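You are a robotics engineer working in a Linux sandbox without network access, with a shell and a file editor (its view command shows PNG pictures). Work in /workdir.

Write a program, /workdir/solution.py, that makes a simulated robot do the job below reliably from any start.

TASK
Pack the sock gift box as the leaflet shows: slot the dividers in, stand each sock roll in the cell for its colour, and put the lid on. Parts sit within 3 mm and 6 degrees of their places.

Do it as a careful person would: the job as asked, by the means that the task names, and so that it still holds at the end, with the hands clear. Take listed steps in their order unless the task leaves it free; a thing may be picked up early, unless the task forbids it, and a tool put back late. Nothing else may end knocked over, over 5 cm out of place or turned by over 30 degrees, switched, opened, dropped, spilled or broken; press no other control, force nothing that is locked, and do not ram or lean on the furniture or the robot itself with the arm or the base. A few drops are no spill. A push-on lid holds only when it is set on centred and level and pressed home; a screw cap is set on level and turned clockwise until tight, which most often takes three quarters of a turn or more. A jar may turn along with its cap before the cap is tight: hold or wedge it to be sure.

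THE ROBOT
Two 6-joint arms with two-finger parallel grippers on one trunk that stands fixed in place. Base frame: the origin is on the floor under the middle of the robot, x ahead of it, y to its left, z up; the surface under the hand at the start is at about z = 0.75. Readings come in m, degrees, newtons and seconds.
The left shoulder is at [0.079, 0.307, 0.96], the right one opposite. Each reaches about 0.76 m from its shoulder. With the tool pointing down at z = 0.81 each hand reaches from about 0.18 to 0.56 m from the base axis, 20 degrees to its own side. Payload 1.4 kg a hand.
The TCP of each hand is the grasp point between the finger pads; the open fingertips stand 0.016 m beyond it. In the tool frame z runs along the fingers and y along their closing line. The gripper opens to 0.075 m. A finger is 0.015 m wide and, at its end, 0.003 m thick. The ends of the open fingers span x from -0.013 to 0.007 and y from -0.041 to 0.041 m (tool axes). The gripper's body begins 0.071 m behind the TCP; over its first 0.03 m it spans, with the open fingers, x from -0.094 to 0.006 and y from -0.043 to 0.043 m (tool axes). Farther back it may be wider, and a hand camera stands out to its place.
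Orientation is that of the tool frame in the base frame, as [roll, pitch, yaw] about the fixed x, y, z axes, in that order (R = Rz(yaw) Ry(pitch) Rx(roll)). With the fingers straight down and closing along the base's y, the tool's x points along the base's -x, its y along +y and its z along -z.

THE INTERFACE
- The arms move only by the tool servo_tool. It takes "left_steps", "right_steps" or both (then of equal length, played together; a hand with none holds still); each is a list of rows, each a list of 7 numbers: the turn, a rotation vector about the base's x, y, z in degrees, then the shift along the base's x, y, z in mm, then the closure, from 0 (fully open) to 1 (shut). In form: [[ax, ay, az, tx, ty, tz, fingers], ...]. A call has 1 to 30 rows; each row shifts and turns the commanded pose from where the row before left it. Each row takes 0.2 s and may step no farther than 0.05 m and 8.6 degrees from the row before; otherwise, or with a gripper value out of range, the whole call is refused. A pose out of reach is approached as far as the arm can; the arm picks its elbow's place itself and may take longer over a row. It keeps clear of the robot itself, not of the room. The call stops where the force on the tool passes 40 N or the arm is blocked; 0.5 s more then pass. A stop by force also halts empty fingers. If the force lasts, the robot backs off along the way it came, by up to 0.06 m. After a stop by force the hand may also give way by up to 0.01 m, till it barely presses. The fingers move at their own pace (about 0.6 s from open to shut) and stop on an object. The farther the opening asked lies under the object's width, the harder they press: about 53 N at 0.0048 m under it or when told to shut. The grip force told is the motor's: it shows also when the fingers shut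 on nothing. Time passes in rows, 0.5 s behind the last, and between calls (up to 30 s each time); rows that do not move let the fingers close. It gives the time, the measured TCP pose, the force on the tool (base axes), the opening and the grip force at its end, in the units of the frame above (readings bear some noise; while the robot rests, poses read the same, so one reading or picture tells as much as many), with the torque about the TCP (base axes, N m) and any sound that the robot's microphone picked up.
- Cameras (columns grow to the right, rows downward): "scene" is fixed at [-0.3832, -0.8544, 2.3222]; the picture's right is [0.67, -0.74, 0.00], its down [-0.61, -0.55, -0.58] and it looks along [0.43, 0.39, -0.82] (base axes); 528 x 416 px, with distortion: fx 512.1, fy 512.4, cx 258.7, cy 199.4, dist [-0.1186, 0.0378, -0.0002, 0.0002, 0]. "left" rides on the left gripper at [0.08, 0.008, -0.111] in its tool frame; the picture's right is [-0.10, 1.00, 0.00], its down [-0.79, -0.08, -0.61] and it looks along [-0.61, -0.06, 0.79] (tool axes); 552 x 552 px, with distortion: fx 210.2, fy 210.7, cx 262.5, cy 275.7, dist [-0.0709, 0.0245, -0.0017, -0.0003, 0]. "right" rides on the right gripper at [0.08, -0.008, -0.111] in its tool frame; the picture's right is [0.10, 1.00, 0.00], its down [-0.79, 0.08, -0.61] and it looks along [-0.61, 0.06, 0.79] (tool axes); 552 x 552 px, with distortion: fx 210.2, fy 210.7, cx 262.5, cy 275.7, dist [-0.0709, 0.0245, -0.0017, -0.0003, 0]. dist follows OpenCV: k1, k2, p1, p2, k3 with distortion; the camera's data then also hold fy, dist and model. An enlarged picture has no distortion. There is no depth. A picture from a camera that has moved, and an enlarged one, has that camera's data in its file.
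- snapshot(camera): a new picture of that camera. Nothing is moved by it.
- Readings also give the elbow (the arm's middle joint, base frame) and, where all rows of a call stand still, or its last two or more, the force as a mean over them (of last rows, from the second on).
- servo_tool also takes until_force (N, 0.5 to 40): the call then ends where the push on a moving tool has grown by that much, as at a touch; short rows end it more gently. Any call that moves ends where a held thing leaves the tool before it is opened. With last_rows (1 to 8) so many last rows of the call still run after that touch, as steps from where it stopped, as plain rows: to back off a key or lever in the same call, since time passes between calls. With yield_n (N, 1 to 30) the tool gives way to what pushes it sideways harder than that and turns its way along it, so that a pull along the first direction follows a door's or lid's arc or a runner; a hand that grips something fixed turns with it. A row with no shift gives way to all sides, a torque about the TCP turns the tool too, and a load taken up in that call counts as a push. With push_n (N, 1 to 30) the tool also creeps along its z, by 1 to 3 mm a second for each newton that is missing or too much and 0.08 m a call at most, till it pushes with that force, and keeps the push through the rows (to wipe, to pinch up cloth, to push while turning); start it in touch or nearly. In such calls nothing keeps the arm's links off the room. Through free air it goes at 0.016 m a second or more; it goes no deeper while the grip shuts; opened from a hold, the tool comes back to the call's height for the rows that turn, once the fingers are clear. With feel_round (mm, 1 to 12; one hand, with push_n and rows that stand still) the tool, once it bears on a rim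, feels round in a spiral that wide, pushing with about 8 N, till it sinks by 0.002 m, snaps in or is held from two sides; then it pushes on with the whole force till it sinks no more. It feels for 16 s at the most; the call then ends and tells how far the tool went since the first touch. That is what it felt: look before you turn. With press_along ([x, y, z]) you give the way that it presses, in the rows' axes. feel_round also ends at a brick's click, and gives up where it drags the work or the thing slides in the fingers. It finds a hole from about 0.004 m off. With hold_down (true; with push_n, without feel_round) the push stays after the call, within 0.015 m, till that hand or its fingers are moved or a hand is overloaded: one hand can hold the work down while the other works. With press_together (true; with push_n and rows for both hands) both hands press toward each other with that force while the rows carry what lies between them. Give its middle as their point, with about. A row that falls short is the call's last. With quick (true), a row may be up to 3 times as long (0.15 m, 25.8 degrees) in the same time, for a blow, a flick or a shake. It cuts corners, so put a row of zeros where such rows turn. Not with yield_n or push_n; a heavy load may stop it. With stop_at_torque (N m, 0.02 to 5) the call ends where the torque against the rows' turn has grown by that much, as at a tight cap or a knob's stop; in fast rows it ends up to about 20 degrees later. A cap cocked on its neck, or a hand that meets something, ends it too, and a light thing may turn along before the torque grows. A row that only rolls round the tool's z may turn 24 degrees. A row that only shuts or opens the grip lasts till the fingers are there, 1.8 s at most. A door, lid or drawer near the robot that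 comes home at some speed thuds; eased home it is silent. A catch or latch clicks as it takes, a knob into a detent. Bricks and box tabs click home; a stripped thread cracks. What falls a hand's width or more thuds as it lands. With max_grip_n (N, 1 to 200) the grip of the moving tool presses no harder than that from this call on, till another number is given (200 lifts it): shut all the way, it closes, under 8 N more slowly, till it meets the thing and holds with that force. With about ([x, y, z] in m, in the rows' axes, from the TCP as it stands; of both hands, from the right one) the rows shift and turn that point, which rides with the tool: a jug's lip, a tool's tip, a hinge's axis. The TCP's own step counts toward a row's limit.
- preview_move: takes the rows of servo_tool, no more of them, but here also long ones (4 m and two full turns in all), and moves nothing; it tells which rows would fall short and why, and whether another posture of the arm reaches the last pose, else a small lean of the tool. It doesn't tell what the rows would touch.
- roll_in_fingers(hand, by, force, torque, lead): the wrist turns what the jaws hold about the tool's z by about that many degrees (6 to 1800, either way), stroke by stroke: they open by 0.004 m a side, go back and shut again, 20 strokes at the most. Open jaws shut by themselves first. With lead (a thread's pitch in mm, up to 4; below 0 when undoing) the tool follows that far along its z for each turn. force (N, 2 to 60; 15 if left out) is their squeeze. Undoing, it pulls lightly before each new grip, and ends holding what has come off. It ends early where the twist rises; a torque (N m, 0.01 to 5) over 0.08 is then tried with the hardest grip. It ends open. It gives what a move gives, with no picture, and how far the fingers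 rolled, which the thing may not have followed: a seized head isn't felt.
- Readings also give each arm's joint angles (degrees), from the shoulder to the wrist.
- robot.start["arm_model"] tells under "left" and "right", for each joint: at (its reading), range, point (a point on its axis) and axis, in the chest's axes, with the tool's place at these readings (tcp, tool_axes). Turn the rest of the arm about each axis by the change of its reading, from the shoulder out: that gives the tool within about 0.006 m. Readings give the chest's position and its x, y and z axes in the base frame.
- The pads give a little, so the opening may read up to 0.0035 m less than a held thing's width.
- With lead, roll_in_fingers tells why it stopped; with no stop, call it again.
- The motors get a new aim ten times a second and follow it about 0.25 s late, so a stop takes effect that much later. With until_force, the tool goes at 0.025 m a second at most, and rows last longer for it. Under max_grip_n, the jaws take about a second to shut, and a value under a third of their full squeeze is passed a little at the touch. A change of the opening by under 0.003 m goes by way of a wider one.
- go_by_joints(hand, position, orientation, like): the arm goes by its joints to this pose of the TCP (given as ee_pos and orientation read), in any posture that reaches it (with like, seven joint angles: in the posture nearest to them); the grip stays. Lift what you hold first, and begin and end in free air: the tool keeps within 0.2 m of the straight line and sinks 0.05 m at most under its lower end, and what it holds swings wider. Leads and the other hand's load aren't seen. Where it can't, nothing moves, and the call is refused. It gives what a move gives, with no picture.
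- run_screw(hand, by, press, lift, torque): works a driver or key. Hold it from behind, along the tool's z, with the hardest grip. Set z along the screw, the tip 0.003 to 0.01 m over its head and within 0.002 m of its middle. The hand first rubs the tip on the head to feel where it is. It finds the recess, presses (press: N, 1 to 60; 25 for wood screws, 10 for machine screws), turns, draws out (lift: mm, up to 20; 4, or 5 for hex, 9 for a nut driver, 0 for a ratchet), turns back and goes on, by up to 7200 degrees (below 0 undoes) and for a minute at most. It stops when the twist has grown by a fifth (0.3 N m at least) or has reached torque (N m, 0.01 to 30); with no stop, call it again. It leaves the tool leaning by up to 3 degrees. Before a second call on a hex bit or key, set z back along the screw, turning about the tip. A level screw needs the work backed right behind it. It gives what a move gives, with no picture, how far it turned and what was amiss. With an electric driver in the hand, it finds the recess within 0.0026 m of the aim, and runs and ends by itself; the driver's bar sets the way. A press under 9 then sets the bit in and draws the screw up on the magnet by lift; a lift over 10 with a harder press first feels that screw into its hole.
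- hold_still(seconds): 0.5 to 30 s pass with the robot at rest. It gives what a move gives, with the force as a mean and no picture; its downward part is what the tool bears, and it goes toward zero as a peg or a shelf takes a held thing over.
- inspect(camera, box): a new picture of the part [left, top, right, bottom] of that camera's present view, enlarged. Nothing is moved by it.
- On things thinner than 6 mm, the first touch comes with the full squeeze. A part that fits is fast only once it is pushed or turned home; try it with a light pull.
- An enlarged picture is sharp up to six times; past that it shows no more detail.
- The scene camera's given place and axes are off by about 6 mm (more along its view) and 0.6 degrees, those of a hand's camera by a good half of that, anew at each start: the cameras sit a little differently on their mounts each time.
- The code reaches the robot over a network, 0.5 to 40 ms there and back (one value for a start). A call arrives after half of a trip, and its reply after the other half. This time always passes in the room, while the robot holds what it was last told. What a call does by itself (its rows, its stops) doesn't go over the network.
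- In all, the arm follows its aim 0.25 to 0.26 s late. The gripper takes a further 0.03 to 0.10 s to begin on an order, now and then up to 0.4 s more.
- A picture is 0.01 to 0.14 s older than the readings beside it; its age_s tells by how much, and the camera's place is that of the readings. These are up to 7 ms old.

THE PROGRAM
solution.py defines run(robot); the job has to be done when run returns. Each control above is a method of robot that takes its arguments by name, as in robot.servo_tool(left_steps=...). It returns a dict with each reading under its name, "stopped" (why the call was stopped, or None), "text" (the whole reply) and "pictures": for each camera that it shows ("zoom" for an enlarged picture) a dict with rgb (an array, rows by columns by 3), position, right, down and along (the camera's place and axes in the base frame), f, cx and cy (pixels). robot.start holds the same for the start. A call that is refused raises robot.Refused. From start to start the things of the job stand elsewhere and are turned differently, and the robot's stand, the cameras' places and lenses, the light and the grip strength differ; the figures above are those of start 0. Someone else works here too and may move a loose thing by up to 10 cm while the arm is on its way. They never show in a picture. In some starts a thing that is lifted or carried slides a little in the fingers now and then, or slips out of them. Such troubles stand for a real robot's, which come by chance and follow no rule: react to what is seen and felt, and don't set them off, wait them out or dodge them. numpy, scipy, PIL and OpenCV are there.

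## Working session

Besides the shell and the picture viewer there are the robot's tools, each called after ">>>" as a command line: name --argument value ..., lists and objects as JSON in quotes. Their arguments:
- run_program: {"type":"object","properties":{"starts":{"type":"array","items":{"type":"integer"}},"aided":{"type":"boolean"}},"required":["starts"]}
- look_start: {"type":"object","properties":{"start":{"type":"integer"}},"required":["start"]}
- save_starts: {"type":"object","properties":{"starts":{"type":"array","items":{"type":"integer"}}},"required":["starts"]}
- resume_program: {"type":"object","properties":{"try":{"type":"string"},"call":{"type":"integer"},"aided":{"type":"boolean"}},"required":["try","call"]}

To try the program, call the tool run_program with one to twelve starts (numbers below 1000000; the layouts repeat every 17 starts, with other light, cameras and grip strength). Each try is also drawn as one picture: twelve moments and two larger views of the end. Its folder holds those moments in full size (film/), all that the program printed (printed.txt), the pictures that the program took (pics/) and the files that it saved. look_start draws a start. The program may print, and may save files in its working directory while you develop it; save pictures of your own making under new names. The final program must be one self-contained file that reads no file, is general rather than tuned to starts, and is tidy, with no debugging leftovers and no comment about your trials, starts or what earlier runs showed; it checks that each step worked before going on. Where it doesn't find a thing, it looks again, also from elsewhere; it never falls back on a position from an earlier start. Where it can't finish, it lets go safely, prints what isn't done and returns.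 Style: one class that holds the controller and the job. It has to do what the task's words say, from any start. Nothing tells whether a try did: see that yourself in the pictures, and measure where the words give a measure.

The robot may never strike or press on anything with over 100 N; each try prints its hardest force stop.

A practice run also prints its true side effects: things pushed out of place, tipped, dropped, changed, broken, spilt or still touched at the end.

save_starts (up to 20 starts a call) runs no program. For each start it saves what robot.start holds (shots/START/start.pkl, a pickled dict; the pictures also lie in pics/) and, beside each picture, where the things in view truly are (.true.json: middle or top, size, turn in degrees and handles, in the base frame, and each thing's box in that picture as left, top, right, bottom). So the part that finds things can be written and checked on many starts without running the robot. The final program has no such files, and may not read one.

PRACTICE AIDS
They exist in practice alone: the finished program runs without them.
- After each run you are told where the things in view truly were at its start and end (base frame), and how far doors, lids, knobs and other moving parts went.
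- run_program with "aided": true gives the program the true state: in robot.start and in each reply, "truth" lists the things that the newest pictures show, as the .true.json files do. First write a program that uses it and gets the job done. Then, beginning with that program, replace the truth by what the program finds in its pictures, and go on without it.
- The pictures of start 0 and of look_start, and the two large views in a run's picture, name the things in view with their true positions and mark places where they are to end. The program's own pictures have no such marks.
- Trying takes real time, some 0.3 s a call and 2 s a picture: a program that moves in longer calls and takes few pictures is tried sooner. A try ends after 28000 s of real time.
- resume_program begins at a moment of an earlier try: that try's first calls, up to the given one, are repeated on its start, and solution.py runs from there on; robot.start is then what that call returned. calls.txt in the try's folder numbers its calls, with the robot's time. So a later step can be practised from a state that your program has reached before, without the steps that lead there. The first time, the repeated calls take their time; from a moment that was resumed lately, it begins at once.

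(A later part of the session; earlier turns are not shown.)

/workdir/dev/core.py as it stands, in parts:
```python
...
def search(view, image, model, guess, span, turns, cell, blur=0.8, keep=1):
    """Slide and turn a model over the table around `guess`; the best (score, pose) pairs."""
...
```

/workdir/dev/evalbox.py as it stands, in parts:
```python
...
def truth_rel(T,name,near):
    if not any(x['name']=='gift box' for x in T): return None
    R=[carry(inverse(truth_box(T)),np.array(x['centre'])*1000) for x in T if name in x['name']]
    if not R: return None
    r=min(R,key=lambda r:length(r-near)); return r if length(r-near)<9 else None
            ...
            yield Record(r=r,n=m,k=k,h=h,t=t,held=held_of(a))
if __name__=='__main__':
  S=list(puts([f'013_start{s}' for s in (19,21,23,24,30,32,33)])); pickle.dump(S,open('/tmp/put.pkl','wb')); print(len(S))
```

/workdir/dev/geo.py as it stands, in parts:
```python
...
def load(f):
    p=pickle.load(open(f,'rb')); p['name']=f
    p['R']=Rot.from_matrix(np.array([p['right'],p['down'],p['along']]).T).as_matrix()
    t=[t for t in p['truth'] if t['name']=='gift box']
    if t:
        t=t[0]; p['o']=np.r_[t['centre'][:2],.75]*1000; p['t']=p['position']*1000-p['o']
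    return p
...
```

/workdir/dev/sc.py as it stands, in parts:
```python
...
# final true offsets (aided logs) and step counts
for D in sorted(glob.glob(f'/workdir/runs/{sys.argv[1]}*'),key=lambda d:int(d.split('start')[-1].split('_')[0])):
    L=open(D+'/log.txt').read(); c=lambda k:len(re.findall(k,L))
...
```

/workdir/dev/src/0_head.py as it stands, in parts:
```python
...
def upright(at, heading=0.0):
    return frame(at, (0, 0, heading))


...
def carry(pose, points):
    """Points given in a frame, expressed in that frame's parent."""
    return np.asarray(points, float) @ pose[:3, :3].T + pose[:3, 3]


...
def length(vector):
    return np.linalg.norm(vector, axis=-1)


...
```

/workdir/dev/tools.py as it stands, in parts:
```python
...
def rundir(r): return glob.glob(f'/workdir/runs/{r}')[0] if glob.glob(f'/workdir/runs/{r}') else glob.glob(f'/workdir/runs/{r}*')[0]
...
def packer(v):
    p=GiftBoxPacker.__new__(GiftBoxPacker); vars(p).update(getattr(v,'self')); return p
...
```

>>> run_program --starts '[34,35,36,37,39,40,42,43,45,46,47,48]' --aided true

```text
start 34: the program ran to its end; ended at 3071 s after 3246 calls; force stops 0; side effects: none; picture: runs/017_start34/film.png
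truly, at the start (base frame, m): gift box middle [0.39, -0.2, 0.771], turned -90.0 degrees; long divider middle [0.44, -0.515, 0.772], turned -90.0 degrees; long divider middle [0.48, -0.515, 0.772], turned -90.0 degrees; short divider middle [0.32, -0.515, 0.772], turned -90.0 degrees; short divider middle [0.36, -0.515, 0.772], turned -90.0 degrees; short divider middle [0.4, -0.515, 0.772], turned -90.0 degrees; pink sock roll middle [0.421, 0.015, 0.78], turned -78.0 degrees; yellow sock roll middle [0.368, 0.284, 0.776], turned -113.0 degrees; green sock roll middle [0.462, 0.163, 0.78], turned -4.0 degrees; red sock roll middle [0.288, 0.322, 0.776], turned 135.0 degrees; blue sock roll middle [0.341, 0.144, 0.78], turned -80.0 degrees; grey sock roll middle [0.326, 0.067, 0.78], turned -171.0 degrees; grey sock roll middle [0.28, 0.005, 0.776], turned -35.0 degrees; blue sock roll middle [0.636, -0.021, 0.776], turned 119.0 degrees; red sock roll middle [0.451, 0.346, 0.776], turned -157.0 degrees; green sock roll middle [0.407, 0.082, 0.78], turned -105.0 degrees
truly, at the end (base frame, m): gift box middle [0.385, -0.203, 0.771], turned -90.0 degrees; long divider middle [0.41, -0.203, 0.772], turned 90.0 degrees; long divider middle [0.36, -0.204, 0.772], turned 90.0 degrees; short divider middle [0.386, -0.254, 0.772], turned 0.0 degrees; short divider middle [0.385, -0.203, 0.772], turned 0.0 degrees; short divider middle [0.385, -0.152, 0.772], turned 0.0 degrees; pink sock roll middle [0.334, -0.281, 0.78], turned -113.0 degrees; yellow sock roll middle [0.335, -0.229, 0.78], turned -151.0 degrees; green sock roll middle [0.334, -0.177, 0.78], turned -35.0 degrees; red sock roll middle [0.436, -0.28, 0.78], turned 68.0 degrees; blue sock roll middle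 [0.385, -0.28, 0.78], turned -132.0 degrees; grey sock roll middle [0.386, -0.23, 0.78], turned -177.0 degrees; grey sock roll middle [0.386, -0.178, 0.78], turned -27.0 degrees; blue sock roll middle [0.384, -0.126, 0.78], turned 96.0 degrees; red sock roll middle [0.334, -0.128, 0.78], turned 148.0 degrees; green sock roll middle [0.438, -0.229, 0.78], turned -106.0 degrees
Stopped: the rolls don't stay in their places. Not done: 0 dividers, 1 rolls and the lid.

start 35: the program ran to its end; ended at 2805 s after 2967 calls; force stops 0; side effects: none; picture: runs/017_start35/film.png
truly, at the start (base frame, m): gift box middle [0.39, -0.2, 0.771], turned -90.0 degrees; long divider middle [0.44, -0.515, 0.772], turned -90.0 degrees; long divider middle [0.48, -0.515, 0.772], turned -90.0 degrees; short divider middle [0.32, -0.515, 0.772], turned -90.0 degrees; short divider middle [0.36, -0.515, 0.772], turned -90.0 degrees; short divider middle [0.4, -0.515, 0.772], turned -90.0 degrees; pink sock roll middle [0.606, 0.011, 0.776], turned -111.0 degrees; yellow sock roll middle [0.321, 0.084, 0.78], turned -56.0 degrees; green sock roll middle [0.481, 0.189, 0.78], turned 97.0 degrees; red sock roll middle [0.328, 0.22, 0.78], turned 18.0 degrees; blue sock roll middle [0.396, 0.149, 0.78], turned 55.0 degrees; grey sock roll middle [0.46, 0.009, 0.78], turned 92.0 degrees; grey sock roll middle [0.302, -0.041, 0.776], turned 165.0 degrees; blue sock roll middle [0.362, 0.356, 0.776], turned 152.0 degrees; red sock roll middle [0.459, 0.313, 0.776], turned 144.0 degrees; green sock roll middle [0.392, 0.081, 0.78], turned -120.0 degrees
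truly, at the end (base frame, m): gift box middle [0.389, -0.2, 0.771], turned -90.0 degrees; long divider middle [0.415, -0.2, 0.772], turned 90.0 degrees; long divider middle [0.364, -0.2, 0.772], turned 90.0 degrees; short divider middle [0.389, -0.251, 0.772], turned 0.0 degrees; short divider middle [0.389, -0.149, 0.772], turned 0.0 degrees; short divider middle [0.389, -0.2, 0.772], turned 0.0 degrees; pink sock roll middle [0.44, -0.122, 0.78], turned -125.0 degrees; yellow sock roll middle [0.441, -0.176, 0.78], turned -73.0 degrees; green sock roll middle [0.338, -0.175, 0.78], turned 62.0 degrees; red sock roll middle [0.44, -0.277, 0.78], turned -43.0 degrees; blue sock roll middle [0.39, -0.277, 0.78], turned 4.0 degrees; grey sock roll middle [0.388, -0.227, 0.78], turned 81.0 degrees; grey sock roll middle [0.388, -0.173, 0.78], turned 168.0 degrees; blue sock roll middle [0.39, -0.124, 0.78], turned 96.0 degrees; red sock roll middle [0.339, -0.122, 0.78], turned 93.0 degrees; green sock roll middle [0.441, -0.228, 0.78], turned -124.0 degrees
Stopped: the rolls don't stay in their places. Not done: 0 dividers, 0 rolls and the lid.

start 36: the program ran to its end; ended at 253 s after 197 calls; force stops 0; side effects: none; picture: runs/017_start36/film.png
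truly, at the start (base frame, m): gift box middle [0.49, -0.1, 0.771], turned -90.0 degrees; long divider middle [0.54, -0.415, 0.772], turned -90.0 degrees; long divider middle [0.58, -0.415, 0.772], turned -90.0 degrees; short divider middle [0.42, -0.415, 0.772], turned -90.0 degrees; short divider middle [0.46, -0.415, 0.772], turned -90.0 degrees; short divider middle [0.5, -0.415, 0.772], turned -90.0 degrees; pink sock roll middle [0.5, 0.113, 0.78], turned -90.0 degrees; yellow sock roll middle [0.434, 0.423, 0.776], turned -87.0 degrees; green sock roll middle [0.571, 0.249, 0.78], turned -16.0 degrees; red sock roll middle [0.417, 0.287, 0.781], turned -157.0 degrees; blue sock roll middle [0.5, 0.249, 0.78], turned 58.0 degrees; grey sock roll middle [0.743, 0.061, 0.776], turned -64.0 degrees; grey sock roll middle [0.429, 0.113, 0.78], turned 132.0 degrees; blue sock roll middle [0.571, 0.317, 0.78], turned 169.0 degrees; red sock roll middle [0.552, 0.388, 0.776], turned -56.0 degrees; green sock roll middle [0.5, 0.181, 0.78], turned -117.0 degrees
truly, at the end (base frame, m): gift box middle [0.424, -0.414, 0.799], turned 180.0 degrees; long divider middle [0.423, -0.388, 0.8], turned 0.0 degrees; long divider middle [0.424, -0.44, 0.8], turned 0.0 degrees; short divider middle [0.424, -0.414, 0.8], turned -90.0 degrees; short divider middle [0.5, -0.415, 0.772], turned -90.0 degrees; pink sock roll middle [0.5, 0.113, 0.78], turned -90.0 degrees; yellow sock roll middle [0.434, 0.423, 0.776], turned -87.0 degrees; green sock roll middle [0.571, 0.249, 0.78], turned -16.0 degrees; red sock roll middle [0.417, 0.287, 0.781], turned -157.0 degrees; blue sock roll middle [0.5, 0.249, 0.78], turned 58.0 degrees; grey sock roll middle [0.743, 0.061, 0.776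], turned -64.0 degrees; grey sock roll middle [0.429, 0.113, 0.78], turned 132.0 degrees; blue sock roll middle [0.571, 0.317, 0.78], turned 169.0 degrees; red sock roll middle [0.552, 0.388, 0.776], turned -56.0 degrees; green sock roll middle [0.5, 0.181, 0.78], turned -117.0 degrees; yellow sock roll middle [0.484, 0.32, 0.78], turned 179.0 degrees
Stopped: the box can't be seen. Not done: 3 dividers, 12 rolls and the lid.

start 37: the program ran to its end; ended at 1163 s after 1130 calls; force stops 0; side effects: none; picture: runs/017_start37/film.png
truly, at the start (base frame, m): gift box middle [0.49, -0.05, 0.771], turned -90.0 degrees; long divider middle [0.54, -0.365, 0.772], turned -90.0 degrees; long divider middle [0.58, -0.365, 0.772], turned -90.0 degrees; short divider middle [0.42, -0.365, 0.772], turned -90.0 degrees; short divider middle [0.46, -0.365, 0.772], turned -90.0 degrees; short divider middle [0.5, -0.365, 0.772], turned -90.0 degrees; pink sock roll middle [0.521, 0.165, 0.78], turned -78.0 degrees; yellow sock roll middle [0.438, 0.217, 0.78], turned -41.0 degrees; green sock roll middle [0.567, 0.291, 0.78], turned 19.0 degrees; red sock roll middle [0.424, 0.436, 0.776], turned -72.0 degrees; blue sock roll middle [0.493, 0.298, 0.78], turned 70.0 degrees; grey sock roll middle [0.591, 0.18, 0.78], turned 107.0 degrees; grey sock roll middle [0.376, 0.121, 0.776], turned 105.0 degrees; blue sock roll middle [0.548, 0.379, 0.78], turned -179.0 degrees; red sock roll middle [0.417, 0.318, 0.78], turned 173.0 degrees; green sock roll middle [0.473, 0.375, 0.781], turned 94.0 degrees
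truly, at the end (base frame, m): gift box middle [0.49, -0.042, 0.771], turned -89.0 degrees; long divider middle [0.464, -0.042, 0.772], turned 91.0 degrees; long divider middle [0.515, -0.041, 0.772], turned 91.0 degrees; short divider middle [0.489, -0.041, 0.772], turned -179.0 degrees; short divider middle [0.489, 0.01, 0.772], turned 1.0 degrees; short divider middle [0.491, -0.093, 0.772], turned 1.0 degrees; pink sock roll middle [0.439, -0.119, 0.78], turned -109.0 degrees; yellow sock roll middle [0.541, -0.015, 0.78], turned -72.0 degrees; green sock roll middle [0.439, -0.016, 0.78], turned -20.0 degrees; red sock roll middle [0.542, -0.116, 0.78], turned -133.0 degrees; blue sock roll middle [0.492, -0.12, 0.78], turned 27.0 degrees; grey sock roll middle [0.491, -0.067, 0.78], turned 80.0 degrees; grey sock roll middle [0.49, -0.016, 0.78], turned 87.0 degrees; blue sock roll middle [0.489, 0.036, 0.78], turned 130.0 degrees; red sock roll middle [0.437, 0.036, 0.78], turned 125.0 degrees; green sock roll middle [0.542, -0.066, 0.78], turned 37.0 degrees
Stopped: the lid could not be taken. Not done: 0 dividers, 0 rolls and the lid.

start 39: the program ran to its end; ended at 802 s after 750 calls; force stops 0; side effects: none; picture: runs/017_start39/film.png
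truly, at the start (base frame, m): gift box middle [0.39, 0.0, 0.771], turned -90.0 degrees; long divider middle [0.44, -0.315, 0.772], turned -90.0 degrees; long divider middle [0.48, -0.315, 0.772], turned -90.0 degrees; short divider middle [0.32, -0.315, 0.772], turned -90.0 degrees; short divider middle [0.36, -0.315, 0.772], turned -90.0 degrees; short divider middle [0.4, -0.315, 0.772], turned -90.0 degrees; pink sock roll middle [0.578, 0.19, 0.776], turned -35.0 degrees; yellow sock roll middle [0.271, 0.289, 0.776], turned -25.0 degrees; green sock roll middle [0.41, 0.536, 0.776], turned -90.0 degrees; red sock roll middle [0.29, 0.486, 0.776], turned -90.0 degrees; blue sock roll middle [0.4, 0.349, 0.78], turned 58.0 degrees; grey sock roll middle [0.471, 0.213, 0.78], turned 95.0 degrees; grey sock roll middle [0.319, 0.15, 0.776], turned 83.0 degrees; blue sock roll middle [0.471, 0.417, 0.78], turned 169.0 degrees; red sock roll middle [0.485, 0.49, 0.776], turned -71.0 degrees; green sock roll middle [0.327, 0.387, 0.78], turned 10.0 degrees
truly, at the end (base frame, m): gift box middle [0.391, 0.002, 0.771], turned -90.0 degrees; long divider middle [0.417, 0.002, 0.772], turned 90.0 degrees; long divider middle [0.366, 0.002, 0.772], turned 90.0 degrees; short divider middle [0.391, -0.049, 0.772], turned 0.0 degrees; short divider middle [0.392, 0.053, 0.772], turned -180.0 degrees; short divider middle [0.391, 0.002, 0.772], turned 0.0 degrees; pink sock roll middle [0.443, 0.078, 0.78], turned -75.0 degrees; yellow sock roll middle [0.34, -0.024, 0.78], turned -21.0 degrees; green sock roll middle [0.339, 0.027, 0.78], turned -169.0 degrees; red sock roll middle [0.339, 0.079, 0.78], turned 172.0 degrees; blue sock roll middle [0.391, -0.074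, 0.78], turned 11.0 degrees; grey sock roll middle [0.391, -0.023, 0.78], turned 62.0 degrees; grey sock roll middle [0.393, 0.027, 0.78], turned 68.0 degrees; blue sock roll middle [0.39, 0.079, 0.78], turned 108.0 degrees; red sock roll middle [0.441, -0.074, 0.78], turned -141.0 degrees; green sock roll middle [0.444, -0.024, 0.78], turned -60.0 degrees
The gift box is packed and closed.

start 40: the program ran to its end; ended at 3273 s after 3514 calls; force stops 0; side effects: none; picture: runs/017_start40/film.png
truly, at the start (base frame, m): gift box middle [0.49, -0.15, 0.771], turned -90.0 degrees; long divider middle [0.54, -0.465, 0.772], turned -90.0 degrees; long divider middle [0.58, -0.465, 0.772], turned -90.0 degrees; short divider middle [0.42, -0.465, 0.772], turned -90.0 degrees; short divider middle [0.46, -0.465, 0.772], turned -90.0 degrees; short divider middle [0.5, -0.465, 0.772], turned -90.0 degrees; pink sock roll middle [0.584, 0.399, 0.776], turned 176.0 degrees; yellow sock roll middle [0.429, 0.131, 0.78], turned -53.0 degrees; green sock roll middle [0.501, 0.271, 0.78], turned 150.0 degrees; red sock roll middle [0.429, 0.267, 0.78], turned 21.0 degrees; blue sock roll middle [0.5, 0.199, 0.78], turned 58.0 degrees; grey sock roll middle [0.571, 0.063, 0.78], turned 95.0 degrees; grey sock roll middle [0.376, 0.006, 0.776], turned -167.0 degrees; blue sock roll middle [0.484, 0.34, 0.776], turned 149.0 degrees; red sock roll middle [0.729, 0.029, 0.776], turned 47.0 degrees; green sock roll middle [0.5, 0.131, 0.78], turned -117.0 degrees
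truly, at the end (base frame, m): gift box middle [0.482, -0.157, 0.771], turned -89.0 degrees; long divider middle [0.457, -0.158, 0.772], turned 91.0 degrees; long divider middle [0.507, -0.157, 0.772], turned 91.0 degrees; short divider middle [0.482, -0.157, 0.772], turned 1.0 degrees; short divider middle [0.481, -0.106, 0.772], turned 1.0 degrees; short divider middle [0.483, -0.208, 0.772], turned 1.0 degrees; pink sock roll middle [0.533, -0.079, 0.78], turned 126.0 degrees; yellow sock roll middle [0.534, -0.132, 0.78], turned -71.0 degrees; green sock roll middle [0.431, -0.132, 0.78], turned 105.0 degrees; red sock roll middle [0.533, -0.234, 0.78], turned -27.0 degrees; blue sock roll middle [0.483, -0.234, 0.78], turned 20.0 degrees; grey sock roll middle [0.482, -0.131, 0.78], turned 76.0 degrees; grey sock roll middle [0.482, -0.183, 0.78], turned -172.0 degrees; blue sock roll middle [0.481, -0.081, 0.78], turned 103.0 degrees; red sock roll middle [0.429, -0.081, 0.78], turned 24.0 degrees; green sock roll middle [0.532, -0.183, 0.78], turned -143.0 degrees
Stopped: the rolls don't stay in their places. Not done: 0 dividers, 0 rolls and the lid.

start 42: the program ran to its end; ended at 2781 s after 2883 calls; force stops 0; side effects: none; picture: runs/017_start42/film.png
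truly, at the start (base frame, m): gift box middle [0.44, -0.15, 0.771], turned -90.0 degrees; long divider middle [0.49, -0.465, 0.772], turned -90.0 degrees; long divider middle [0.53, -0.465, 0.772], turned -90.0 degrees; short divider middle [0.37, -0.465, 0.772], turned -90.0 degrees; short divider middle [0.41, -0.465, 0.772], turned -90.0 degrees; short divider middle [0.45, -0.465, 0.772], turned -90.0 degrees; pink sock roll middle [0.45, 0.063, 0.78], turned -90.0 degrees; yellow sock roll middle [0.379, 0.131, 0.78], turned -53.0 degrees; green sock roll middle [0.521, 0.199, 0.78], turned -16.0 degrees; red sock roll middle [0.379, 0.267, 0.78], turned 21.0 degrees; blue sock roll middle [0.519, 0.356, 0.776], turned 92.0 degrees; grey sock roll middle [0.701, 0.01, 0.776], turned 2.0 degrees; grey sock roll middle [0.379, 0.063, 0.78], turned 132.0 degrees; blue sock roll middle [0.521, 0.267, 0.78], turned 169.0 degrees; red sock roll middle [0.449, 0.177, 0.78], turned -104.0 degrees; green sock roll middle [0.448, 0.4, 0.776], turned 178.0 degrees
truly, at the end (base frame, m): gift box middle [0.439, -0.151, 0.771], turned -91.0 degrees; long divider middle [0.465, -0.152, 0.772], turned 89.0 degrees; long divider middle [0.413, -0.151, 0.772], turned 89.0 degrees; short divider middle [0.44, -0.1, 0.772], turned -1.0 degrees; short divider middle [0.439, -0.151, 0.772], turned -1.0 degrees; short divider middle [0.438, -0.202, 0.772], turned -1.0 degrees; pink sock roll middle [0.385, -0.227, 0.78], turned -122.0 degrees; yellow sock roll middle [0.49, -0.127, 0.78], turned -59.0 degrees; green sock roll middle [0.49, -0.179, 0.78], turned -51.0 degrees; red sock roll middle [0.39, -0.072, 0.78], turned -22.0 degrees; blue sock roll middle [0.44,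 -0.074, 0.78], turned 38.0 degrees; grey sock roll middle [0.443, -0.129, 0.78], turned -19.0 degrees; grey sock roll middle [0.438, -0.178, 0.78], turned 122.0 degrees; blue sock roll middle [0.437, -0.228, 0.78], turned 117.0 degrees; red sock roll middle [0.49, -0.23, 0.78], turned -147.0 degrees; green sock roll middle [0.386, -0.126, 0.78], turned 120.0 degrees
Stopped: the rolls don't stay in their places. Not done: 0 dividers, 2 rolls and the lid.

start 43: the program ran to its end; ended at 2861 s after 3115 calls; force stops 0; side effects: none; picture: runs/017_start43/film.png
truly, at the start (base frame, m): gift box middle [0.44, -0.15, 0.771], turned -90.0 degrees; long divider middle [0.49, -0.465, 0.772], turned -90.0 degrees; long divider middle [0.53, -0.465, 0.772], turned -90.0 degrees; short divider middle [0.37, -0.465, 0.772], turned -90.0 degrees; short divider middle [0.41, -0.465, 0.772], turned -90.0 degrees; short divider middle [0.45, -0.465, 0.772], turned -90.0 degrees; pink sock roll middle [0.45, 0.063, 0.78], turned -90.0 degrees; yellow sock roll middle [0.321, 0.339, 0.776], turned 134.0 degrees; green sock roll middle [0.521, 0.199, 0.78], turned -16.0 degrees; red sock roll middle [0.379, 0.267, 0.78], turned 21.0 degrees; blue sock roll middle [0.45, 0.199, 0.78], turned 58.0 degrees; grey sock roll middle [0.521, 0.063, 0.78], turned 95.0 degrees; grey sock roll middle [0.379, 0.063, 0.78], turned 132.0 degrees; blue sock roll middle [0.498, 0.364, 0.776], turned 30.0 degrees; red sock roll middle [0.379, 0.199, 0.78], turned -154.0 degrees; green sock roll middle [0.642, 0.026, 0.776], turned 62.0 degrees
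truly, at the end (base frame, m): gift box middle [0.44, -0.161, 0.771], turned -90.0 degrees; long divider middle [0.466, -0.161, 0.772], turned 90.0 degrees; long divider middle [0.415, -0.161, 0.772], turned 90.0 degrees; short divider middle [0.44, -0.11, 0.772], turned 0.0 degrees; short divider middle [0.44, -0.16, 0.772], turned 0.0 degrees; short divider middle [0.44, -0.211, 0.772], turned 0.0 degrees; pink sock roll middle [0.388, -0.239, 0.78], turned -123.0 degrees; yellow sock roll middle [0.389, -0.187, 0.78], turned 80.0 degrees; green sock roll middle [0.49, -0.185, 0.78], turned -61.0 degrees; red sock roll middle [0.389, -0.083, 0.78], turned -20.0 degrees; blue sock roll middle [0.44, -0.239, 0.78], turned 17.0 degrees; grey sock roll middle [0.441, -0.134, 0.78], turned 74.0 degrees; grey sock roll middle [0.44, -0.187, 0.78], turned 117.0 degrees; blue sock roll middle [0.441, -0.083, 0.78], turned -22.0 degrees; red sock roll middle [0.492, -0.236, 0.78], turned 158.0 degrees; green sock roll middle [0.389, -0.135, 0.78], turned 36.0 degrees
Stopped: the rolls don't stay in their places. Not done: 0 dividers, 0 rolls and the lid.

start 45: the program ran to its end; ended at 955 s after 904 calls; force stops 0; side effects: none; picture: runs/017_start45/film.png
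truly, at the start (base frame, m): gift box middle [0.49, -0.1, 0.771], turned -90.0 degrees; long divider middle [0.54, -0.415, 0.772], turned -90.0 degrees; long divider middle [0.58, -0.415, 0.772], turned -90.0 degrees; short divider middle [0.42, -0.415, 0.772], turned -90.0 degrees; short divider middle [0.46, -0.415, 0.772], turned -90.0 degrees; short divider middle [0.5, -0.415, 0.772], turned -90.0 degrees; pink sock roll middle [0.5, 0.113, 0.78], turned -90.0 degrees; yellow sock roll middle [0.429, 0.181, 0.78], turned -53.0 degrees; green sock roll middle [0.571, 0.249, 0.78], turned -16.0 degrees; red sock roll middle [0.429, 0.317, 0.78], turned 21.0 degrees; blue sock roll middle [0.522, 0.447, 0.776], turned -151.0 degrees; grey sock roll middle [0.702, 0.101, 0.776], turned 122.0 degrees; grey sock roll middle [0.429, 0.113, 0.78], turned 132.0 degrees; blue sock roll middle [0.527, 0.324, 0.78], turned 133.0 degrees; red sock roll middle [0.429, 0.249, 0.78], turned -154.0 degrees; green sock roll middle [0.5, 0.181, 0.78], turned -117.0 degrees
truly, at the end (base frame, m): gift box middle [0.489, -0.1, 0.771], turned -90.0 degrees; long divider middle [0.463, -0.1, 0.772], turned 90.0 degrees; long divider middle [0.515, -0.1, 0.772], turned 90.0 degrees; short divider middle [0.489, -0.1, 0.772], turned 0.0 degrees; short divider middle [0.489, -0.049, 0.772], turned 180.0 degrees; short divider middle [0.489, -0.151, 0.772], turned 0.0 degrees; pink sock roll middle [0.541, -0.023, 0.78], turned -122.0 degrees; yellow sock roll middle [0.438, -0.126, 0.78], turned -83.0 degrees; green sock roll middle [0.438, -0.075, 0.78], turned -54.0 degrees; red sock roll middle [0.541, -0.177, 0.78], turned -26.0 degrees; blue sock roll middle [0.488,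 -0.178, 0.78], turned 143.0 degrees; grey sock roll middle [0.489, -0.075, 0.78], turned 100.0 degrees; grey sock roll middle [0.487, -0.125, 0.78], turned 125.0 degrees; blue sock roll middle [0.49, -0.023, 0.78], turned 84.0 degrees; red sock roll middle [0.438, -0.023, 0.78], turned 174.0 degrees; green sock roll middle [0.54, -0.125, 0.78], turned -143.0 degrees
The gift box is packed and closed.

start 46: the program ran to its end; ended at 1336 s after 1306 calls; force stops 0; side effects: none; picture: runs/017_start46/film.png
truly, at the start (base frame, m): gift box middle [0.39, -0.15, 0.771], turned -90.0 degrees; long divider middle [0.44, -0.465, 0.772], turned -90.0 degrees; long divider middle [0.48, -0.465, 0.772], turned -90.0 degrees; short divider middle [0.32, -0.465, 0.772], turned -90.0 degrees; short divider middle [0.36, -0.465, 0.772], turned -90.0 degrees; short divider middle [0.4, -0.465, 0.772], turned -90.0 degrees; pink sock roll middle [0.4, 0.063, 0.78], turned -90.0 degrees; yellow sock roll middle [0.329, 0.131, 0.78], turned -53.0 degrees; green sock roll middle [0.473, 0.252, 0.78], turned 0.0 degrees; red sock roll middle [0.269, 0.283, 0.778], turned 4.0 degrees; blue sock roll middle [0.4, 0.199, 0.78], turned 58.0 degrees; grey sock roll middle [0.471, 0.063, 0.78], turned 95.0 degrees; grey sock roll middle [0.611, 0.027, 0.776], turned -19.0 degrees; blue sock roll middle [0.398, 0.367, 0.776], turned 16.0 degrees; red sock roll middle [0.32, 0.22, 0.78], turned -70.0 degrees; green sock roll middle [0.4, 0.131, 0.78], turned -117.0 degrees
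truly, at the end (base frame, m): gift box middle [0.389, -0.148, 0.771], turned -91.0 degrees; long divider middle [0.414, -0.148, 0.772], turned 89.0 degrees; long divider middle [0.363, -0.147, 0.772], turned 89.0 degrees; short divider middle [0.389, -0.148, 0.772], turned -1.0 degrees; short divider middle [0.389, -0.096, 0.772], turned -1.0 degrees; short divider middle [0.387, -0.198, 0.772], turned -1.0 degrees; pink sock roll middle [0.336, -0.222, 0.78], turned -122.0 degrees; yellow sock roll middle [0.44, -0.122, 0.78], turned -70.0 degrees; green sock roll middle [0.339, -0.12, 0.78], turned -40.0 degrees; red sock roll middle [0.339, -0.071, 0.78], turned -107.0 degrees; blue sock roll middle [0.388, -0.224, 0.78], turned 26.0 degrees; grey sock roll middle [0.389, -0.173, 0.78], turned 78.0 degrees; grey sock roll middle [0.39, -0.122, 0.78], turned -45.0 degrees; blue sock roll middle [0.39, -0.07, 0.78], turned -44.0 degrees; red sock roll middle [0.438, -0.225, 0.78], turned -121.0 degrees; green sock roll middle [0.44, -0.173, 0.78], turned -130.0 degrees
The gift box is packed and closed.

start 47: the program ran to its end; ended at 3174 s after 3215 calls; force stops 0; side effects: none; picture: runs/017_start47/film.png
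truly, at the start (base frame, m): gift box middle [0.49, -0.15, 0.771], turned -90.0 degrees; long divider middle [0.54, -0.465, 0.772], turned -90.0 degrees; long divider middle [0.58, -0.465, 0.772], turned -90.0 degrees; short divider middle [0.42, -0.465, 0.772], turned -90.0 degrees; short divider middle [0.46, -0.465, 0.772], turned -90.0 degrees; short divider middle [0.5, -0.465, 0.772], turned -90.0 degrees; pink sock roll middle [0.5, 0.063, 0.78], turned -90.0 degrees; yellow sock roll middle [0.429, 0.131, 0.78], turned -53.0 degrees; green sock roll middle [0.571, 0.199, 0.78], turned -16.0 degrees; red sock roll middle [0.497, 0.251, 0.78], turned -108.0 degrees; blue sock roll middle [0.379, 0.366, 0.776], turned -115.0 degrees; grey sock roll middle [0.571, 0.063, 0.78], turned 95.0 degrees; grey sock roll middle [0.429, 0.063, 0.78], turned 132.0 degrees; blue sock roll middle [0.571, 0.267, 0.78], turned 169.0 degrees; red sock roll middle [0.429, 0.199, 0.78], turned -154.0 degrees; green sock roll middle [0.741, 0.009, 0.776], turned 110.0 degrees
truly, at the end (base frame, m): gift box middle [0.492, -0.147, 0.771], turned -91.0 degrees; long divider middle [0.467, -0.146, 0.772], turned 89.0 degrees; long divider middle [0.517, -0.148, 0.772], turned 89.0 degrees; short divider middle [0.492, -0.147, 0.772], turned -1.0 degrees; short divider middle [0.493, -0.096, 0.772], turned -1.0 degrees; short divider middle [0.491, -0.198, 0.772], turned -1.0 degrees; pink sock roll middle [0.438, -0.223, 0.78], turned -119.0 degrees; yellow sock roll middle [0.545, -0.123, 0.78], turned -70.0 degrees; green sock roll middle [0.543, -0.174, 0.78], turned -52.0 degrees; red sock roll middle [0.444, -0.069, 0.78], turned -147.0 degrees; blue sock roll middle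 [0.493, -0.07, 0.78], turned -169.0 degrees; grey sock roll middle [0.492, -0.122, 0.78], turned 75.0 degrees; grey sock roll middle [0.492, -0.174, 0.78], turned 122.0 degrees; blue sock roll middle [0.489, -0.224, 0.78], turned 122.0 degrees; red sock roll middle [0.54, -0.224, 0.78], turned 159.0 degrees; green sock roll middle [0.441, -0.12, 0.78], turned 85.0 degrees
Stopped: the rolls don't stay in their places. Not done: 0 dividers, 0 rolls and the lid.

start 48: the program ran to its end; ended at 3052 s after 3223 calls; force stops 0; side effects: none; picture: runs/017_start48/film.png
truly, at the start (base frame, m): gift box middle [0.34, 0.0, 0.771], turned -90.0 degrees; long divider middle [0.39, -0.315, 0.772], turned -90.0 degrees; long divider middle [0.43, -0.315, 0.772], turned -90.0 degrees; short divider middle [0.27, -0.315, 0.772], turned -90.0 degrees; short divider middle [0.31, -0.315, 0.772], turned -90.0 degrees; short divider middle [0.35, -0.315, 0.772], turned -90.0 degrees; pink sock roll middle [0.35, 0.213, 0.78], turned -90.0 degrees; yellow sock roll middle [0.279, 0.281, 0.78], turned -53.0 degrees; green sock roll middle [0.282, 0.425, 0.78], turned 180.0 degrees; red sock roll middle [0.281, 0.355, 0.78], turned -100.0 degrees; blue sock roll middle [0.35, 0.349, 0.78], turned 58.0 degrees; grey sock roll middle [0.578, 0.171, 0.776], turned -47.0 degrees; grey sock roll middle [0.279, 0.213, 0.78], turned 132.0 degrees; blue sock roll middle [0.373, 0.415, 0.78], turned 178.0 degrees; red sock roll middle [0.392, 0.558, 0.776], turned -92.0 degrees; green sock roll middle [0.35, 0.281, 0.78], turned -117.0 degrees
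truly, at the end (base frame, m): gift box middle [0.341, 0.005, 0.771], turned -90.0 degrees; long divider middle [0.366, 0.005, 0.772], turned 90.0 degrees; long divider middle [0.315, 0.005, 0.772], turned 90.0 degrees; short divider middle [0.341, 0.005, 0.772], turned 0.0 degrees; short divider middle [0.341, 0.055, 0.772], turned 0.0 degrees; short divider middle [0.341, -0.046, 0.772], turned -1.0 degrees; pink sock roll middle [0.288, -0.072, 0.78], turned -110.0 degrees; yellow sock roll middle [0.289, -0.02, 0.78], turned -42.0 degrees; green sock roll middle [0.289, 0.03, 0.78], turned 81.0 degrees; red sock roll middle [0.29, 0.083, 0.78], turned 170.0 degrees; blue sock roll middle [0.342, 0.083, 0.78], turned -16.0 degrees; grey sock roll middle [0.341, -0.02, 0.78], turned -81.0 degrees; grey sock roll middle [0.342, 0.032, 0.78], turned 131.0 degrees; blue sock roll middle [0.34, -0.071, 0.78], turned 116.0 degrees; red sock roll middle [0.392, -0.073, 0.78], turned -177.0 degrees; green sock roll middle [0.392, -0.02, 0.78], turned -167.0 degrees
Stopped: the rolls don't stay in their places. Not done: 0 dividers, 0 rolls and the lid.
```

```bash
cd /workdir/dev; python3 sc.py 017
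```

```text
017_start34 takeDiv 5 caught 1 push 0 carry 60 put 60 find 36/1 lid 0 stops 0 text 0 END 3246 calls 3070.6 s; real 5308
    yaw -90.0 pink(0.0,-1.5) yell(1.0,-0.5) gree(0.0,0.5) red (0.0,-0.5) blue(0.0,-0.5) grey(1.0,-1.5) grey(1.0,-0.5) blue(-1.0,0.5) red (0.0,-1.5) gree(2.0,-0.5)
017_start35 takeDiv 6 caught 0 push 0 carry 60 put 56 find 28/1 lid 0 stops 0 text 0 END 2967 calls 2805.1 s; real 4828
    yaw -90.0 pink(0.0,1.5) yell(1.0,-1.5) gree(0.0,-0.5) red (0.0,-0.5) blue(1.0,-0.5) grey(-1.0,-1.5) grey(-1.0,1.5) blue(1.0,-0.5) red (1.0,1.5) gree(1.0,-2.5)
017_start36 takeDiv 3 caught 3 push 0 carry 0 put 0 find 0/1 lid 0 stops 0 text 0 END 197 calls 252.8 s; real 482
    yaw -65.0
017_start37 takeDiv 5 caught 8 push 0 carry 19 put 19 find 1/1 lid 6 stops 0 text 0 END 1130 calls 1163.1 s; real 2098
    yaw -89.0 pink(-1.3,0.4) yell(0.5,0.6) gree(0.5,1.4) red (-0.3,1.6) blue(0.6,-1.5) grey(0.6,0.5) grey(0.5,0.5) blue(0.4,1.5) red (-0.6,2.4) gree(0.6,0.6)
017_start39 takeDiv 5 caught 3 push 0 carry 12 put 12 find 1/1 lid 1 stops 0 text 0 END 750 calls 801.6 s; real 1393
    yaw -90.0 pink(1.0,-0.5) yell(0.0,-0.5) gree(-1.0,-0.5) red (-1.0,0.5) blue(0.0,0.5) grey(0.0,0.5) grey(2.0,-0.5) blue(-1.0,0.5) red (-1.0,0.5) gree(2.0,-0.5)
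017_start40 takeDiv 5 caught 10 push 0 carry 60 put 60 find 39/1 lid 0 stops 0 text 0 END 3514 calls 3273.5 s; real 5682
    yaw -89.0 pink(1.4,0.6) yell(1.4,-1.4) gree(0.4,0.4) red (-1.4,-1.4) blue(-0.3,-0.5) grey(0.5,0.5) grey(-0.5,-0.5) blue(0.3,-0.5) red (-0.7,0.4) gree(-1.5,-1.4)
017_start42 takeDiv 5 caught 2 push 0 carry 60 put 57 find 24/1 lid 0 stops 0 text 0 END 2883 calls 2781.2 s; real 4823
    yaw -91.0 pink(-1.7,-0.4) yell(-0.4,-0.6) gree(0.5,-1.6) red (0.6,1.6) blue(-0.3,0.5) grey(1.6,-1.5) grey(-0.5,-1.5) blue(-0.7,-0.5) red (1.4,-1.6) gree(-2.4,-1.4)
017_start43 takeDiv 5 caught 2 push 0 carry 60 put 59 find 38/1 lid 0 stops 0 text 0 END 3115 calls 2860.5 s; real 5103
    yaw -90.0 pink(-1.0,-1.5) yell(0.0,-0.5) gree(-1.0,1.5) red (0.0,1.5) blue(0.0,-1.5) grey(1.0,1.5) grey(0.0,-0.5) blue(1.0,1.5) red (1.0,1.5) gree(0.0,0.5)
017_start45 takeDiv 5 caught 2 push 0 carry 18 put 17 find 1/1 lid 1 stops 0 text 0 END 904 calls 954.9 s; real 1679
    yaw -90.0 pink(1.0,0.5) yell(0.0,-0.5) gree(0.0,-0.5) red (1.0,-0.5) blue(-1.0,-1.5) grey(0.0,-0.5) grey(-2.0,0.5) blue(1.0,0.5) red (0.0,0.5) gree(0.0,0.5)
017_start46 takeDiv 5 caught 1 push 0 carry 28 put 24 find 4/1 lid 1 stops 0 text 0 END 1306 calls 1336.0 s; real 2385
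    yaw -91.0 pink(-0.7,1.6) yell(-0.5,1.4) gree(0.5,1.6) red (-0.3,-0.4) blue(0.3,0.5) grey(0.4,0.5) grey(0.5,0.5) blue(-0.4,1.5) red (-0.7,0.4) gree(0.4,1.4)
017_start47 takeDiv 5 caught 2 push 0 carry 60 put 60 find 39/1 lid 0 stops 0 text 0 END 3215 calls 3173.9 s; real 5435
    yaw -91.0 pink(-1.7,-0.4) yell(1.6,-0.6) gree(0.5,-0.6) red (1.6,0.7) blue(-0.3,0.5) grey(-0.4,-0.5) grey(0.5,-1.5) blue(-1.7,-0.5) red (-1.7,0.3) gree(-0.5,0.6)
017_start48 takeDiv 5 caught 4 push 0 carry 60 put 59 find 47/1 lid 0 stops 0 text 0 END 3223 calls 3052.3 s; real 5431
    yaw -90.0 pink(-2.0,-0.5) yell(-1.0,0.5) gree(-1.0,-0.5) red (0.0,1.5) blue(1.0,1.5) grey(0.0,0.5) grey(1.0,1.5) blue(-1.0,0.5) red (0.0,-1.5) gree(0.0,0.5)
```

```bash
cd /workdir/dev
for s in 34 48; do n=$(grep -m1 '>> check_rolls' ../runs/017_start$s/log.txt | sed 's/#\([0-9]*\).*/\1/'); ./lg 017_start$s $n $((n+32)) | cut -c1-110 | head -16; done; for s in 34 35 37 39 40 42 43 45 46 47 48; do awk -v s=$s '/>> carry_roll/{c++} />> put_roll/{p++} />> check_rolls/{print s,c,p,$1; exit}' ../runs/017_start$s/log.txt; done
```

```text
#730 judged red [-0.7 -0.4 -0.8 -0.6 0.2 0.] 
#730 >> check_rolls 
#734 judged red [-1.2 -0.1 -1.3 0.3 0.3 0.] 
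#735 judged blue [-0.7 0.3 -1.3 0.3 0.3 0.] 
#736 judged green [0.7 -0.6 -1.1 0.2 0.4 0.] 
#737 judged pink [-1.1 -0.3 -1.1 0.4 0.2 -0.] 
#738 judged grey [0. -0.5 -0.9 0.2 0.2 0.] 
#739 judged yellow [-0.4 -0.1 -0.9 0.3 0.3 0.] 
#740 judged yellow [0.1 0. -1.1 0.2 0.3 0.] 
#741 judged grey [0.8 0.1 -0.8 0.2 0.2 0.] 
#744 judged green [-0.2 1.2 -1. -0.1 0.2 0.] 
#745 judged blue [-1.5 0.4 -0.6 0.2 0.1 0.] 
#746 judged red [-0.4 -0.7 -0.6 -0.1 0.2 0.] 
#746 >> find_rolls . 
#669 judged red [0.7 0.8 -0.4 -0.8 -0.2 0.] 
#669 >> check_rolls 
#673 judged red [0.9 -0.1 -1.3 0.2 0.1 0.] 
#674 judged blue [-0.2 1. -1.7 0.1 0.3 -0.] 
#675 judged green [0.6 0.8 -1. 0.1 0. 0.] 
#676 judged pink [-1.3 -1.9 -1.3 -2.6 1.8 0.] 
#677 judged yellow [0.3 1.4 -0.9 0. -0.3 0.] 
#678 judged grey [0.9 1.2 -1.3 0. 0.2 0.] 
#681 judged yellow [-0.6 0.2 -1.4 -0.1 0. 0.] 
#682 judged grey [0.9 1.2 -1. -0.1 0. 0.] 
#683 judged blue [-0. 0.1 -1. 0.1 -0.1 0.] 
#684 judged green [-0.9 -0.5 -1. -0.1 -0.1 -0.] 
#685 judged red [0.2 1.3 -1. -0.2 -0.1 -0.] 
#685 >> find_rolls . 
34 13 13 #730
35 14 14 #735
37 17 17 #962
39 12 12 #683
40 17 17 #985
42 19 19 #969
43 17 16 #828
45 18 17 #844
46 23 19 #1028
47 16 16 #830
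48 13 12 #669
```

```bash
cd /workdir/dev; cat > puts.py <<'EOF'
from tools import *
from evalbox import *
def vec(s): return np.array(s.split(),float)
def puts(r):
    D=rundir(r); L=open(D+'/log.txt').read(); out=[]; seen_check=False
    for blk in L.split('>> carry_roll')[1:]:
        first=not seen_check; seen_check|='>> check_rolls' in blk; blk=re.split('>> check_rolls|>> find_rolls',blk)[0]
        m=re.search(r'#(\d+) move (\w+) (\w+) \[(.*?)\] to (\w+) \[(.*?)\] tilt (\d+) (\S+) (\S+)',blk); st=re.findall(r'#(\d+) stood \[(.*?)\]',blk); j=re.search(r'#(\d+) judged \w+ \[(.*?)\]',blk)
        o=Record(r=r[-2:],n=int(m[1]),side=m[2],col=m[3],to=m[5],tilt=int(m[7]),put=float(m[9]),first=first,ok=bool(st),j=j and vec(j[2]),t=None,t0=None,nst=len(st))
        if j:
            d=Record(**pickle.load(open(f'{D}/v{int(j[1]):04d}.pkl','rb'))); p=packer(d); roll=p.rolls[-1]; o.corr=roll.correction
            cell=min(p.cells,key=lambda c:length((p.box@c.place)[:2,3]-vec(m[6]))); c=carry(cell.place,(0,0,26)); t=truth_rel(d.truth,'roll',c); o.t=None if t is None else t-c; o.st=vec(st[-1][1]); o.stn=int(st[-1][0]); o.cell=c[:2]
        out.append(o)
    return out
if __name__=='__main__':
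    O=[o for D in sorted(glob.glob(f'/workdir/runs/{sys.argv[1]}*')) for o in puts(os.path.basename(D))]; pickle.dump(O,open('/tmp/puts.pkl','wb'))
    U=lambda o:upright((0,0,0),-o.put)[:2,:2]
    G=[o for o in O if o.t is not None]
    for side in ('left','right'):
      for lo,hi in ((0,18),(18,25),(25,35),(35,45),(45,55),(55,70)):
        F=[o for o in G if o.side==side and lo<o.tilt<=hi]
        if F: e=np.array([U(o)@(o.t[:2]-o.corr) for o in F]); j=np.array([U(o)@(o.j[:2]-o.t[:2]) for o in F]); print(side,lo,len(F),'put err',e.mean(0),e.std(0),'judge err',j.mean(0),j.std(0),'rej',sum(length(o.j[:2])>2.3 for o in F),'lean rej',sum(length(o.j[3:5])>4 for o in F))
    if len(sys.argv)>2:
      for o in O:
        if o.first and (o.j is None or length(o.j[:2])>2.3 or length(o.j[3:5])>4 or o.col!=o.to): print(o.r,o.n,o.side[0],o.col,o.to[:4],o.tilt,round(o.put),*(['ok' if o.ok else 'MISS'] if o.j is None else [o.cell.round(),'j',o.j[:3].round(1),'t',None if o.t is None else o.t[:2].round(1),'st',o.st[:3]]))
EOF
python3 puts.py 017 v | sed 's/  */ /g; s/\[ /[/g; s/ \]/]/g'
```

```text
left 18 10 put err [0.11 0.46] [1.09 0.96] judge err [-0.18 0.29] [0.49 0.45] rej 0 lean rej 0
left 25 84 put err [-0.05 0.1] [0.93 0.97] judge err [0.69 0.19] [1.45 0.52] rej 16 lean rej 0
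left 35 33 put err [-0.35 0.1] [1.01 1.02] judge err [1.07 0.1] [2.45 0.58] rej 12 lean rej 0
left 45 8 put err [0.03 0.3] [1.13 1.13] judge err [0.78 -0.06] [3.03 0.77] rej 3 lean rej 0
left 55 3 put err [-0.83 0.53] [0.98 0.72] judge err [3.49 -0.48] [3.03 0.58] rej 1 lean rej 0
right 0 1 put err [-0.2 -1.56] [0. 0.] judge err [0.76 0.56] [0. 0.] rej 0 lean rej 0
right 18 135 put err [-0.03 -0.4] [1.23 0.99] judge err [0.19 0.42] [1.05 0.62] rej 18 lean rej 0
right 25 14 put err [-0.43 -0.01] [1.15 0.94] judge err [1.14 0.51] [1.81 0.32] rej 6 lean rej 0
right 35 3 put err [0.41 -0.53] [1.49 1.94] judge err [0.02 0.56] [1.1 0.27] rej 2 lean rej 0
right 45 2 put err [0.5 0.77] [0.36 0.01] judge err [4.98 -0.02] [0.37 0.32] rej 2 lean rej 0
34 276 r red red 48 5 [51. -77.] j [4.7 0.8 -5.2] t [0.1 0.8] st [0.2 0.1 -0.4]
35 253 r red red 32 4 [51. -77.] j [4.9 -0.1 -6.4] t [0.7 -1.1] st [0.1 0.4 -0.2]
35 527 l grey grey 27 -46 [0. 26.] j [4.1 -4.3 -8.3] t [0. 0.4] st [-0.4 0.1 0.6]
37 391 l green gree 36 -47 [51. -26.] j [2.5 -0. -3.2] t [0.3 1.7] st [0.6 -0.3 -2.7]
37 470 l blue blue 36 -44 [0. -77.] j [-2.4 2.6 -2.] t [-1.3 0.9] st [0.5 -0. 0.2]
37 574 l grey grey 36 -40 [0. -26.] j [5.9 -4. -7.3] t [0.6 0.6] st [-0.2 -0.2 -0.]
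37 607 l grey grey 36 -40 [0. -26.] j [-3.3 2.7 -1.] t [-4.4 2.7] st [1.4 -0.7 -0.5]
37 720 l pink pink 48 -39 [51. 77.] j [4. -2.3 -4.3] t None st [-0.2 0.1 -0.4]
40 398 r red red 52 8 [51. -77.] j [6. 1.9 -4.3] t [0.7 0.9] st [-0.4 -0.2 -0.1]
40 515 l green gree 52 -46 [51. -26.] j [-2.9 1.4 0.7] t [-1.3 0.6] st [-0.3 0.1 -1.3]
40 649 l yellow yell 44 -43 [51. 26.] j [-3.5 1.6 -2.] t [-1.3 -0.6] st [0.1 -0.5 -0.3]
40 884 l red red 62 -46 [-51. 77.] j [3.5 -4.6 -6.5] t [-1.7 1.1] st [0.3 -0.1 -1.5]
40 916 l red red 27 -46 [-51. 77.] j [-0.4 3.2 -0.9] t [-0.7 4.1] st [-0.2 -0.2 -1.2]
42 323 l blue blue 44 -54 [0. -77.] j [4.4 -2.9 -4.6] t [1. 0.9] st [-0.2 0.1 -0.8]
42 394 l green gree 44 -48 [51. -26.] j [5.2 -5.8 -4.9] t [0.7 -1.4] st [-1.1 0.8 -0.3]
42 429 r green gree 22 51 [51. -26.] j [-2.8 1.6 -0.7] t [-2.3 0.6] st [0.2 0.3 -0.]
42 463 r green gree 22 51 [51. -26.] j [-3.4 0.2 -0.8] t [-3.3 -1.4] st [0.3 -0.4 -2.2]
42 535 r pink pink 22 12 [-51. -77.] j [2.2 1.3 -0.3] t [1.3 0.9] st [-0.2 -0.1 -2.]
42 578 r pink pink 22 12 [-51. -77.] j [-2.6 -1.2 -0.1] t [-2.7 -1.1] st [0.4 -0.2 -1.]
43 311 r blue blue 40 8 [0. -77.] j [-1.1 2.6 -0.9] t [-2. 1.9] st [-0.1 -0.1 -0.8]
43 480 l yellow yell 40 -47 [51. 26.] j [4.9 -5.2 -6.5] t None st [-0.3 0.2 -1.2]
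43 512 r yellow yell 22 40 [51. 26.] j [-2.1 3.3 -0.7] t None st [-0. -0.1 -0.6]
43 581 l yellow yell 32 -47 MISS
43 762 l red red 32 -51 [-51. 77.] j [0.5 -2.5 -0.2] t [0.3 -1.9] st [-0.4 0.2 -1.4]
45 329 l blue blue 44 -48 [0. -77.] j [-1. 2.1 -0.6] t [-1. -0.1] st [0.4 0.1 -0.8]
45 362 r blue blue 22 15 [0. -77.] j [1.1 -2.2 -0.2] t [0. -4.1] st [-0. 0.4 -1.]
45 499 r grey grey 22 43 [0. -26.] j [3.7 0.7 -7.4] t [0. -2.4] st [-0.2 0.1 -0.9]
45 532 r grey grey 22 43 [0. -26.] j [-2.1 -1.9 -0.9] t [-3. -3.4] st [-0.4 -0.1 -0.2]
45 600 l pink pink 32 -45 MISS
45 776 l red red 36 -41 [-51. 77.] j [-1.5 1.9 0.4] t [0.3 1.1] st [-0.1 -0.5 -0.1]
46 285 r red red 32 12 [51. -77.] j [6.1 1.1 -8.3] t [0.1 -1.2] st [-0.4 0.2 -0.6]
46 324 r red red 22 12 [51. -77.] j [2.6 0.7 -8.7] t [-1.9 -1.3] st [0.3 -0.1 -1.5]
46 357 r red red 22 12 MISS
46 367 r red red 22 12 [51. -77.] j [-2. -1.9 -2.6] t [-0.9 -2.3] st [0.2 0.4 -1.3]
46 471 r green gree 22 41 [51. -26.] j [1.1 -2.3 -1.] t [1.3 -3.5] st [-0.1 0.5 0.]
46 612 l yellow yell 27 -47 [51. 26.] j [3.2 -4.1 -6.5] t [1.3 -0.7] st [-0.5 0.2 -0.2]
46 725 l grey grey 40 -51 [0. 26.] j [0.5 -5.7 -5.2] t [-2.4 -1.7] st [0.3 0.4 -0.2]
46 759 l grey grey 32 -41 [0. 26.] j [0. 2.5 -0.4] t [-0.5 3.4] st [-0.1 -0.9 0.1]
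46 947 r red red 36 50 MISS
46 971 r red red 36 50 MISS
46 983 r red red 36 50 MISS
47 255 r red red 36 9 [51. -77.] j [2.3 -0.8 -1.] t [1.7 -1.1] st [-0.6 -0.3 -1.1]
47 329 l blue blue 52 -52 [0. -77.] j [3.5 1.1 -1.8] t [3. 0.9] st [-1. 0.7 -1.]
47 410 l green gree 52 -45 [51. -26.] j [7. -6.7 -6.2] t [1.7 -0.4] st [-0.1 0.7 -0.8]
47 446 r green gree 22 50 [51. -26.] j [-2.8 3.1 -0.7] t [-3.3 2.6] st [0.3 0.1 -0.3]
48 301 l blue blue 22 -42 MISS
```

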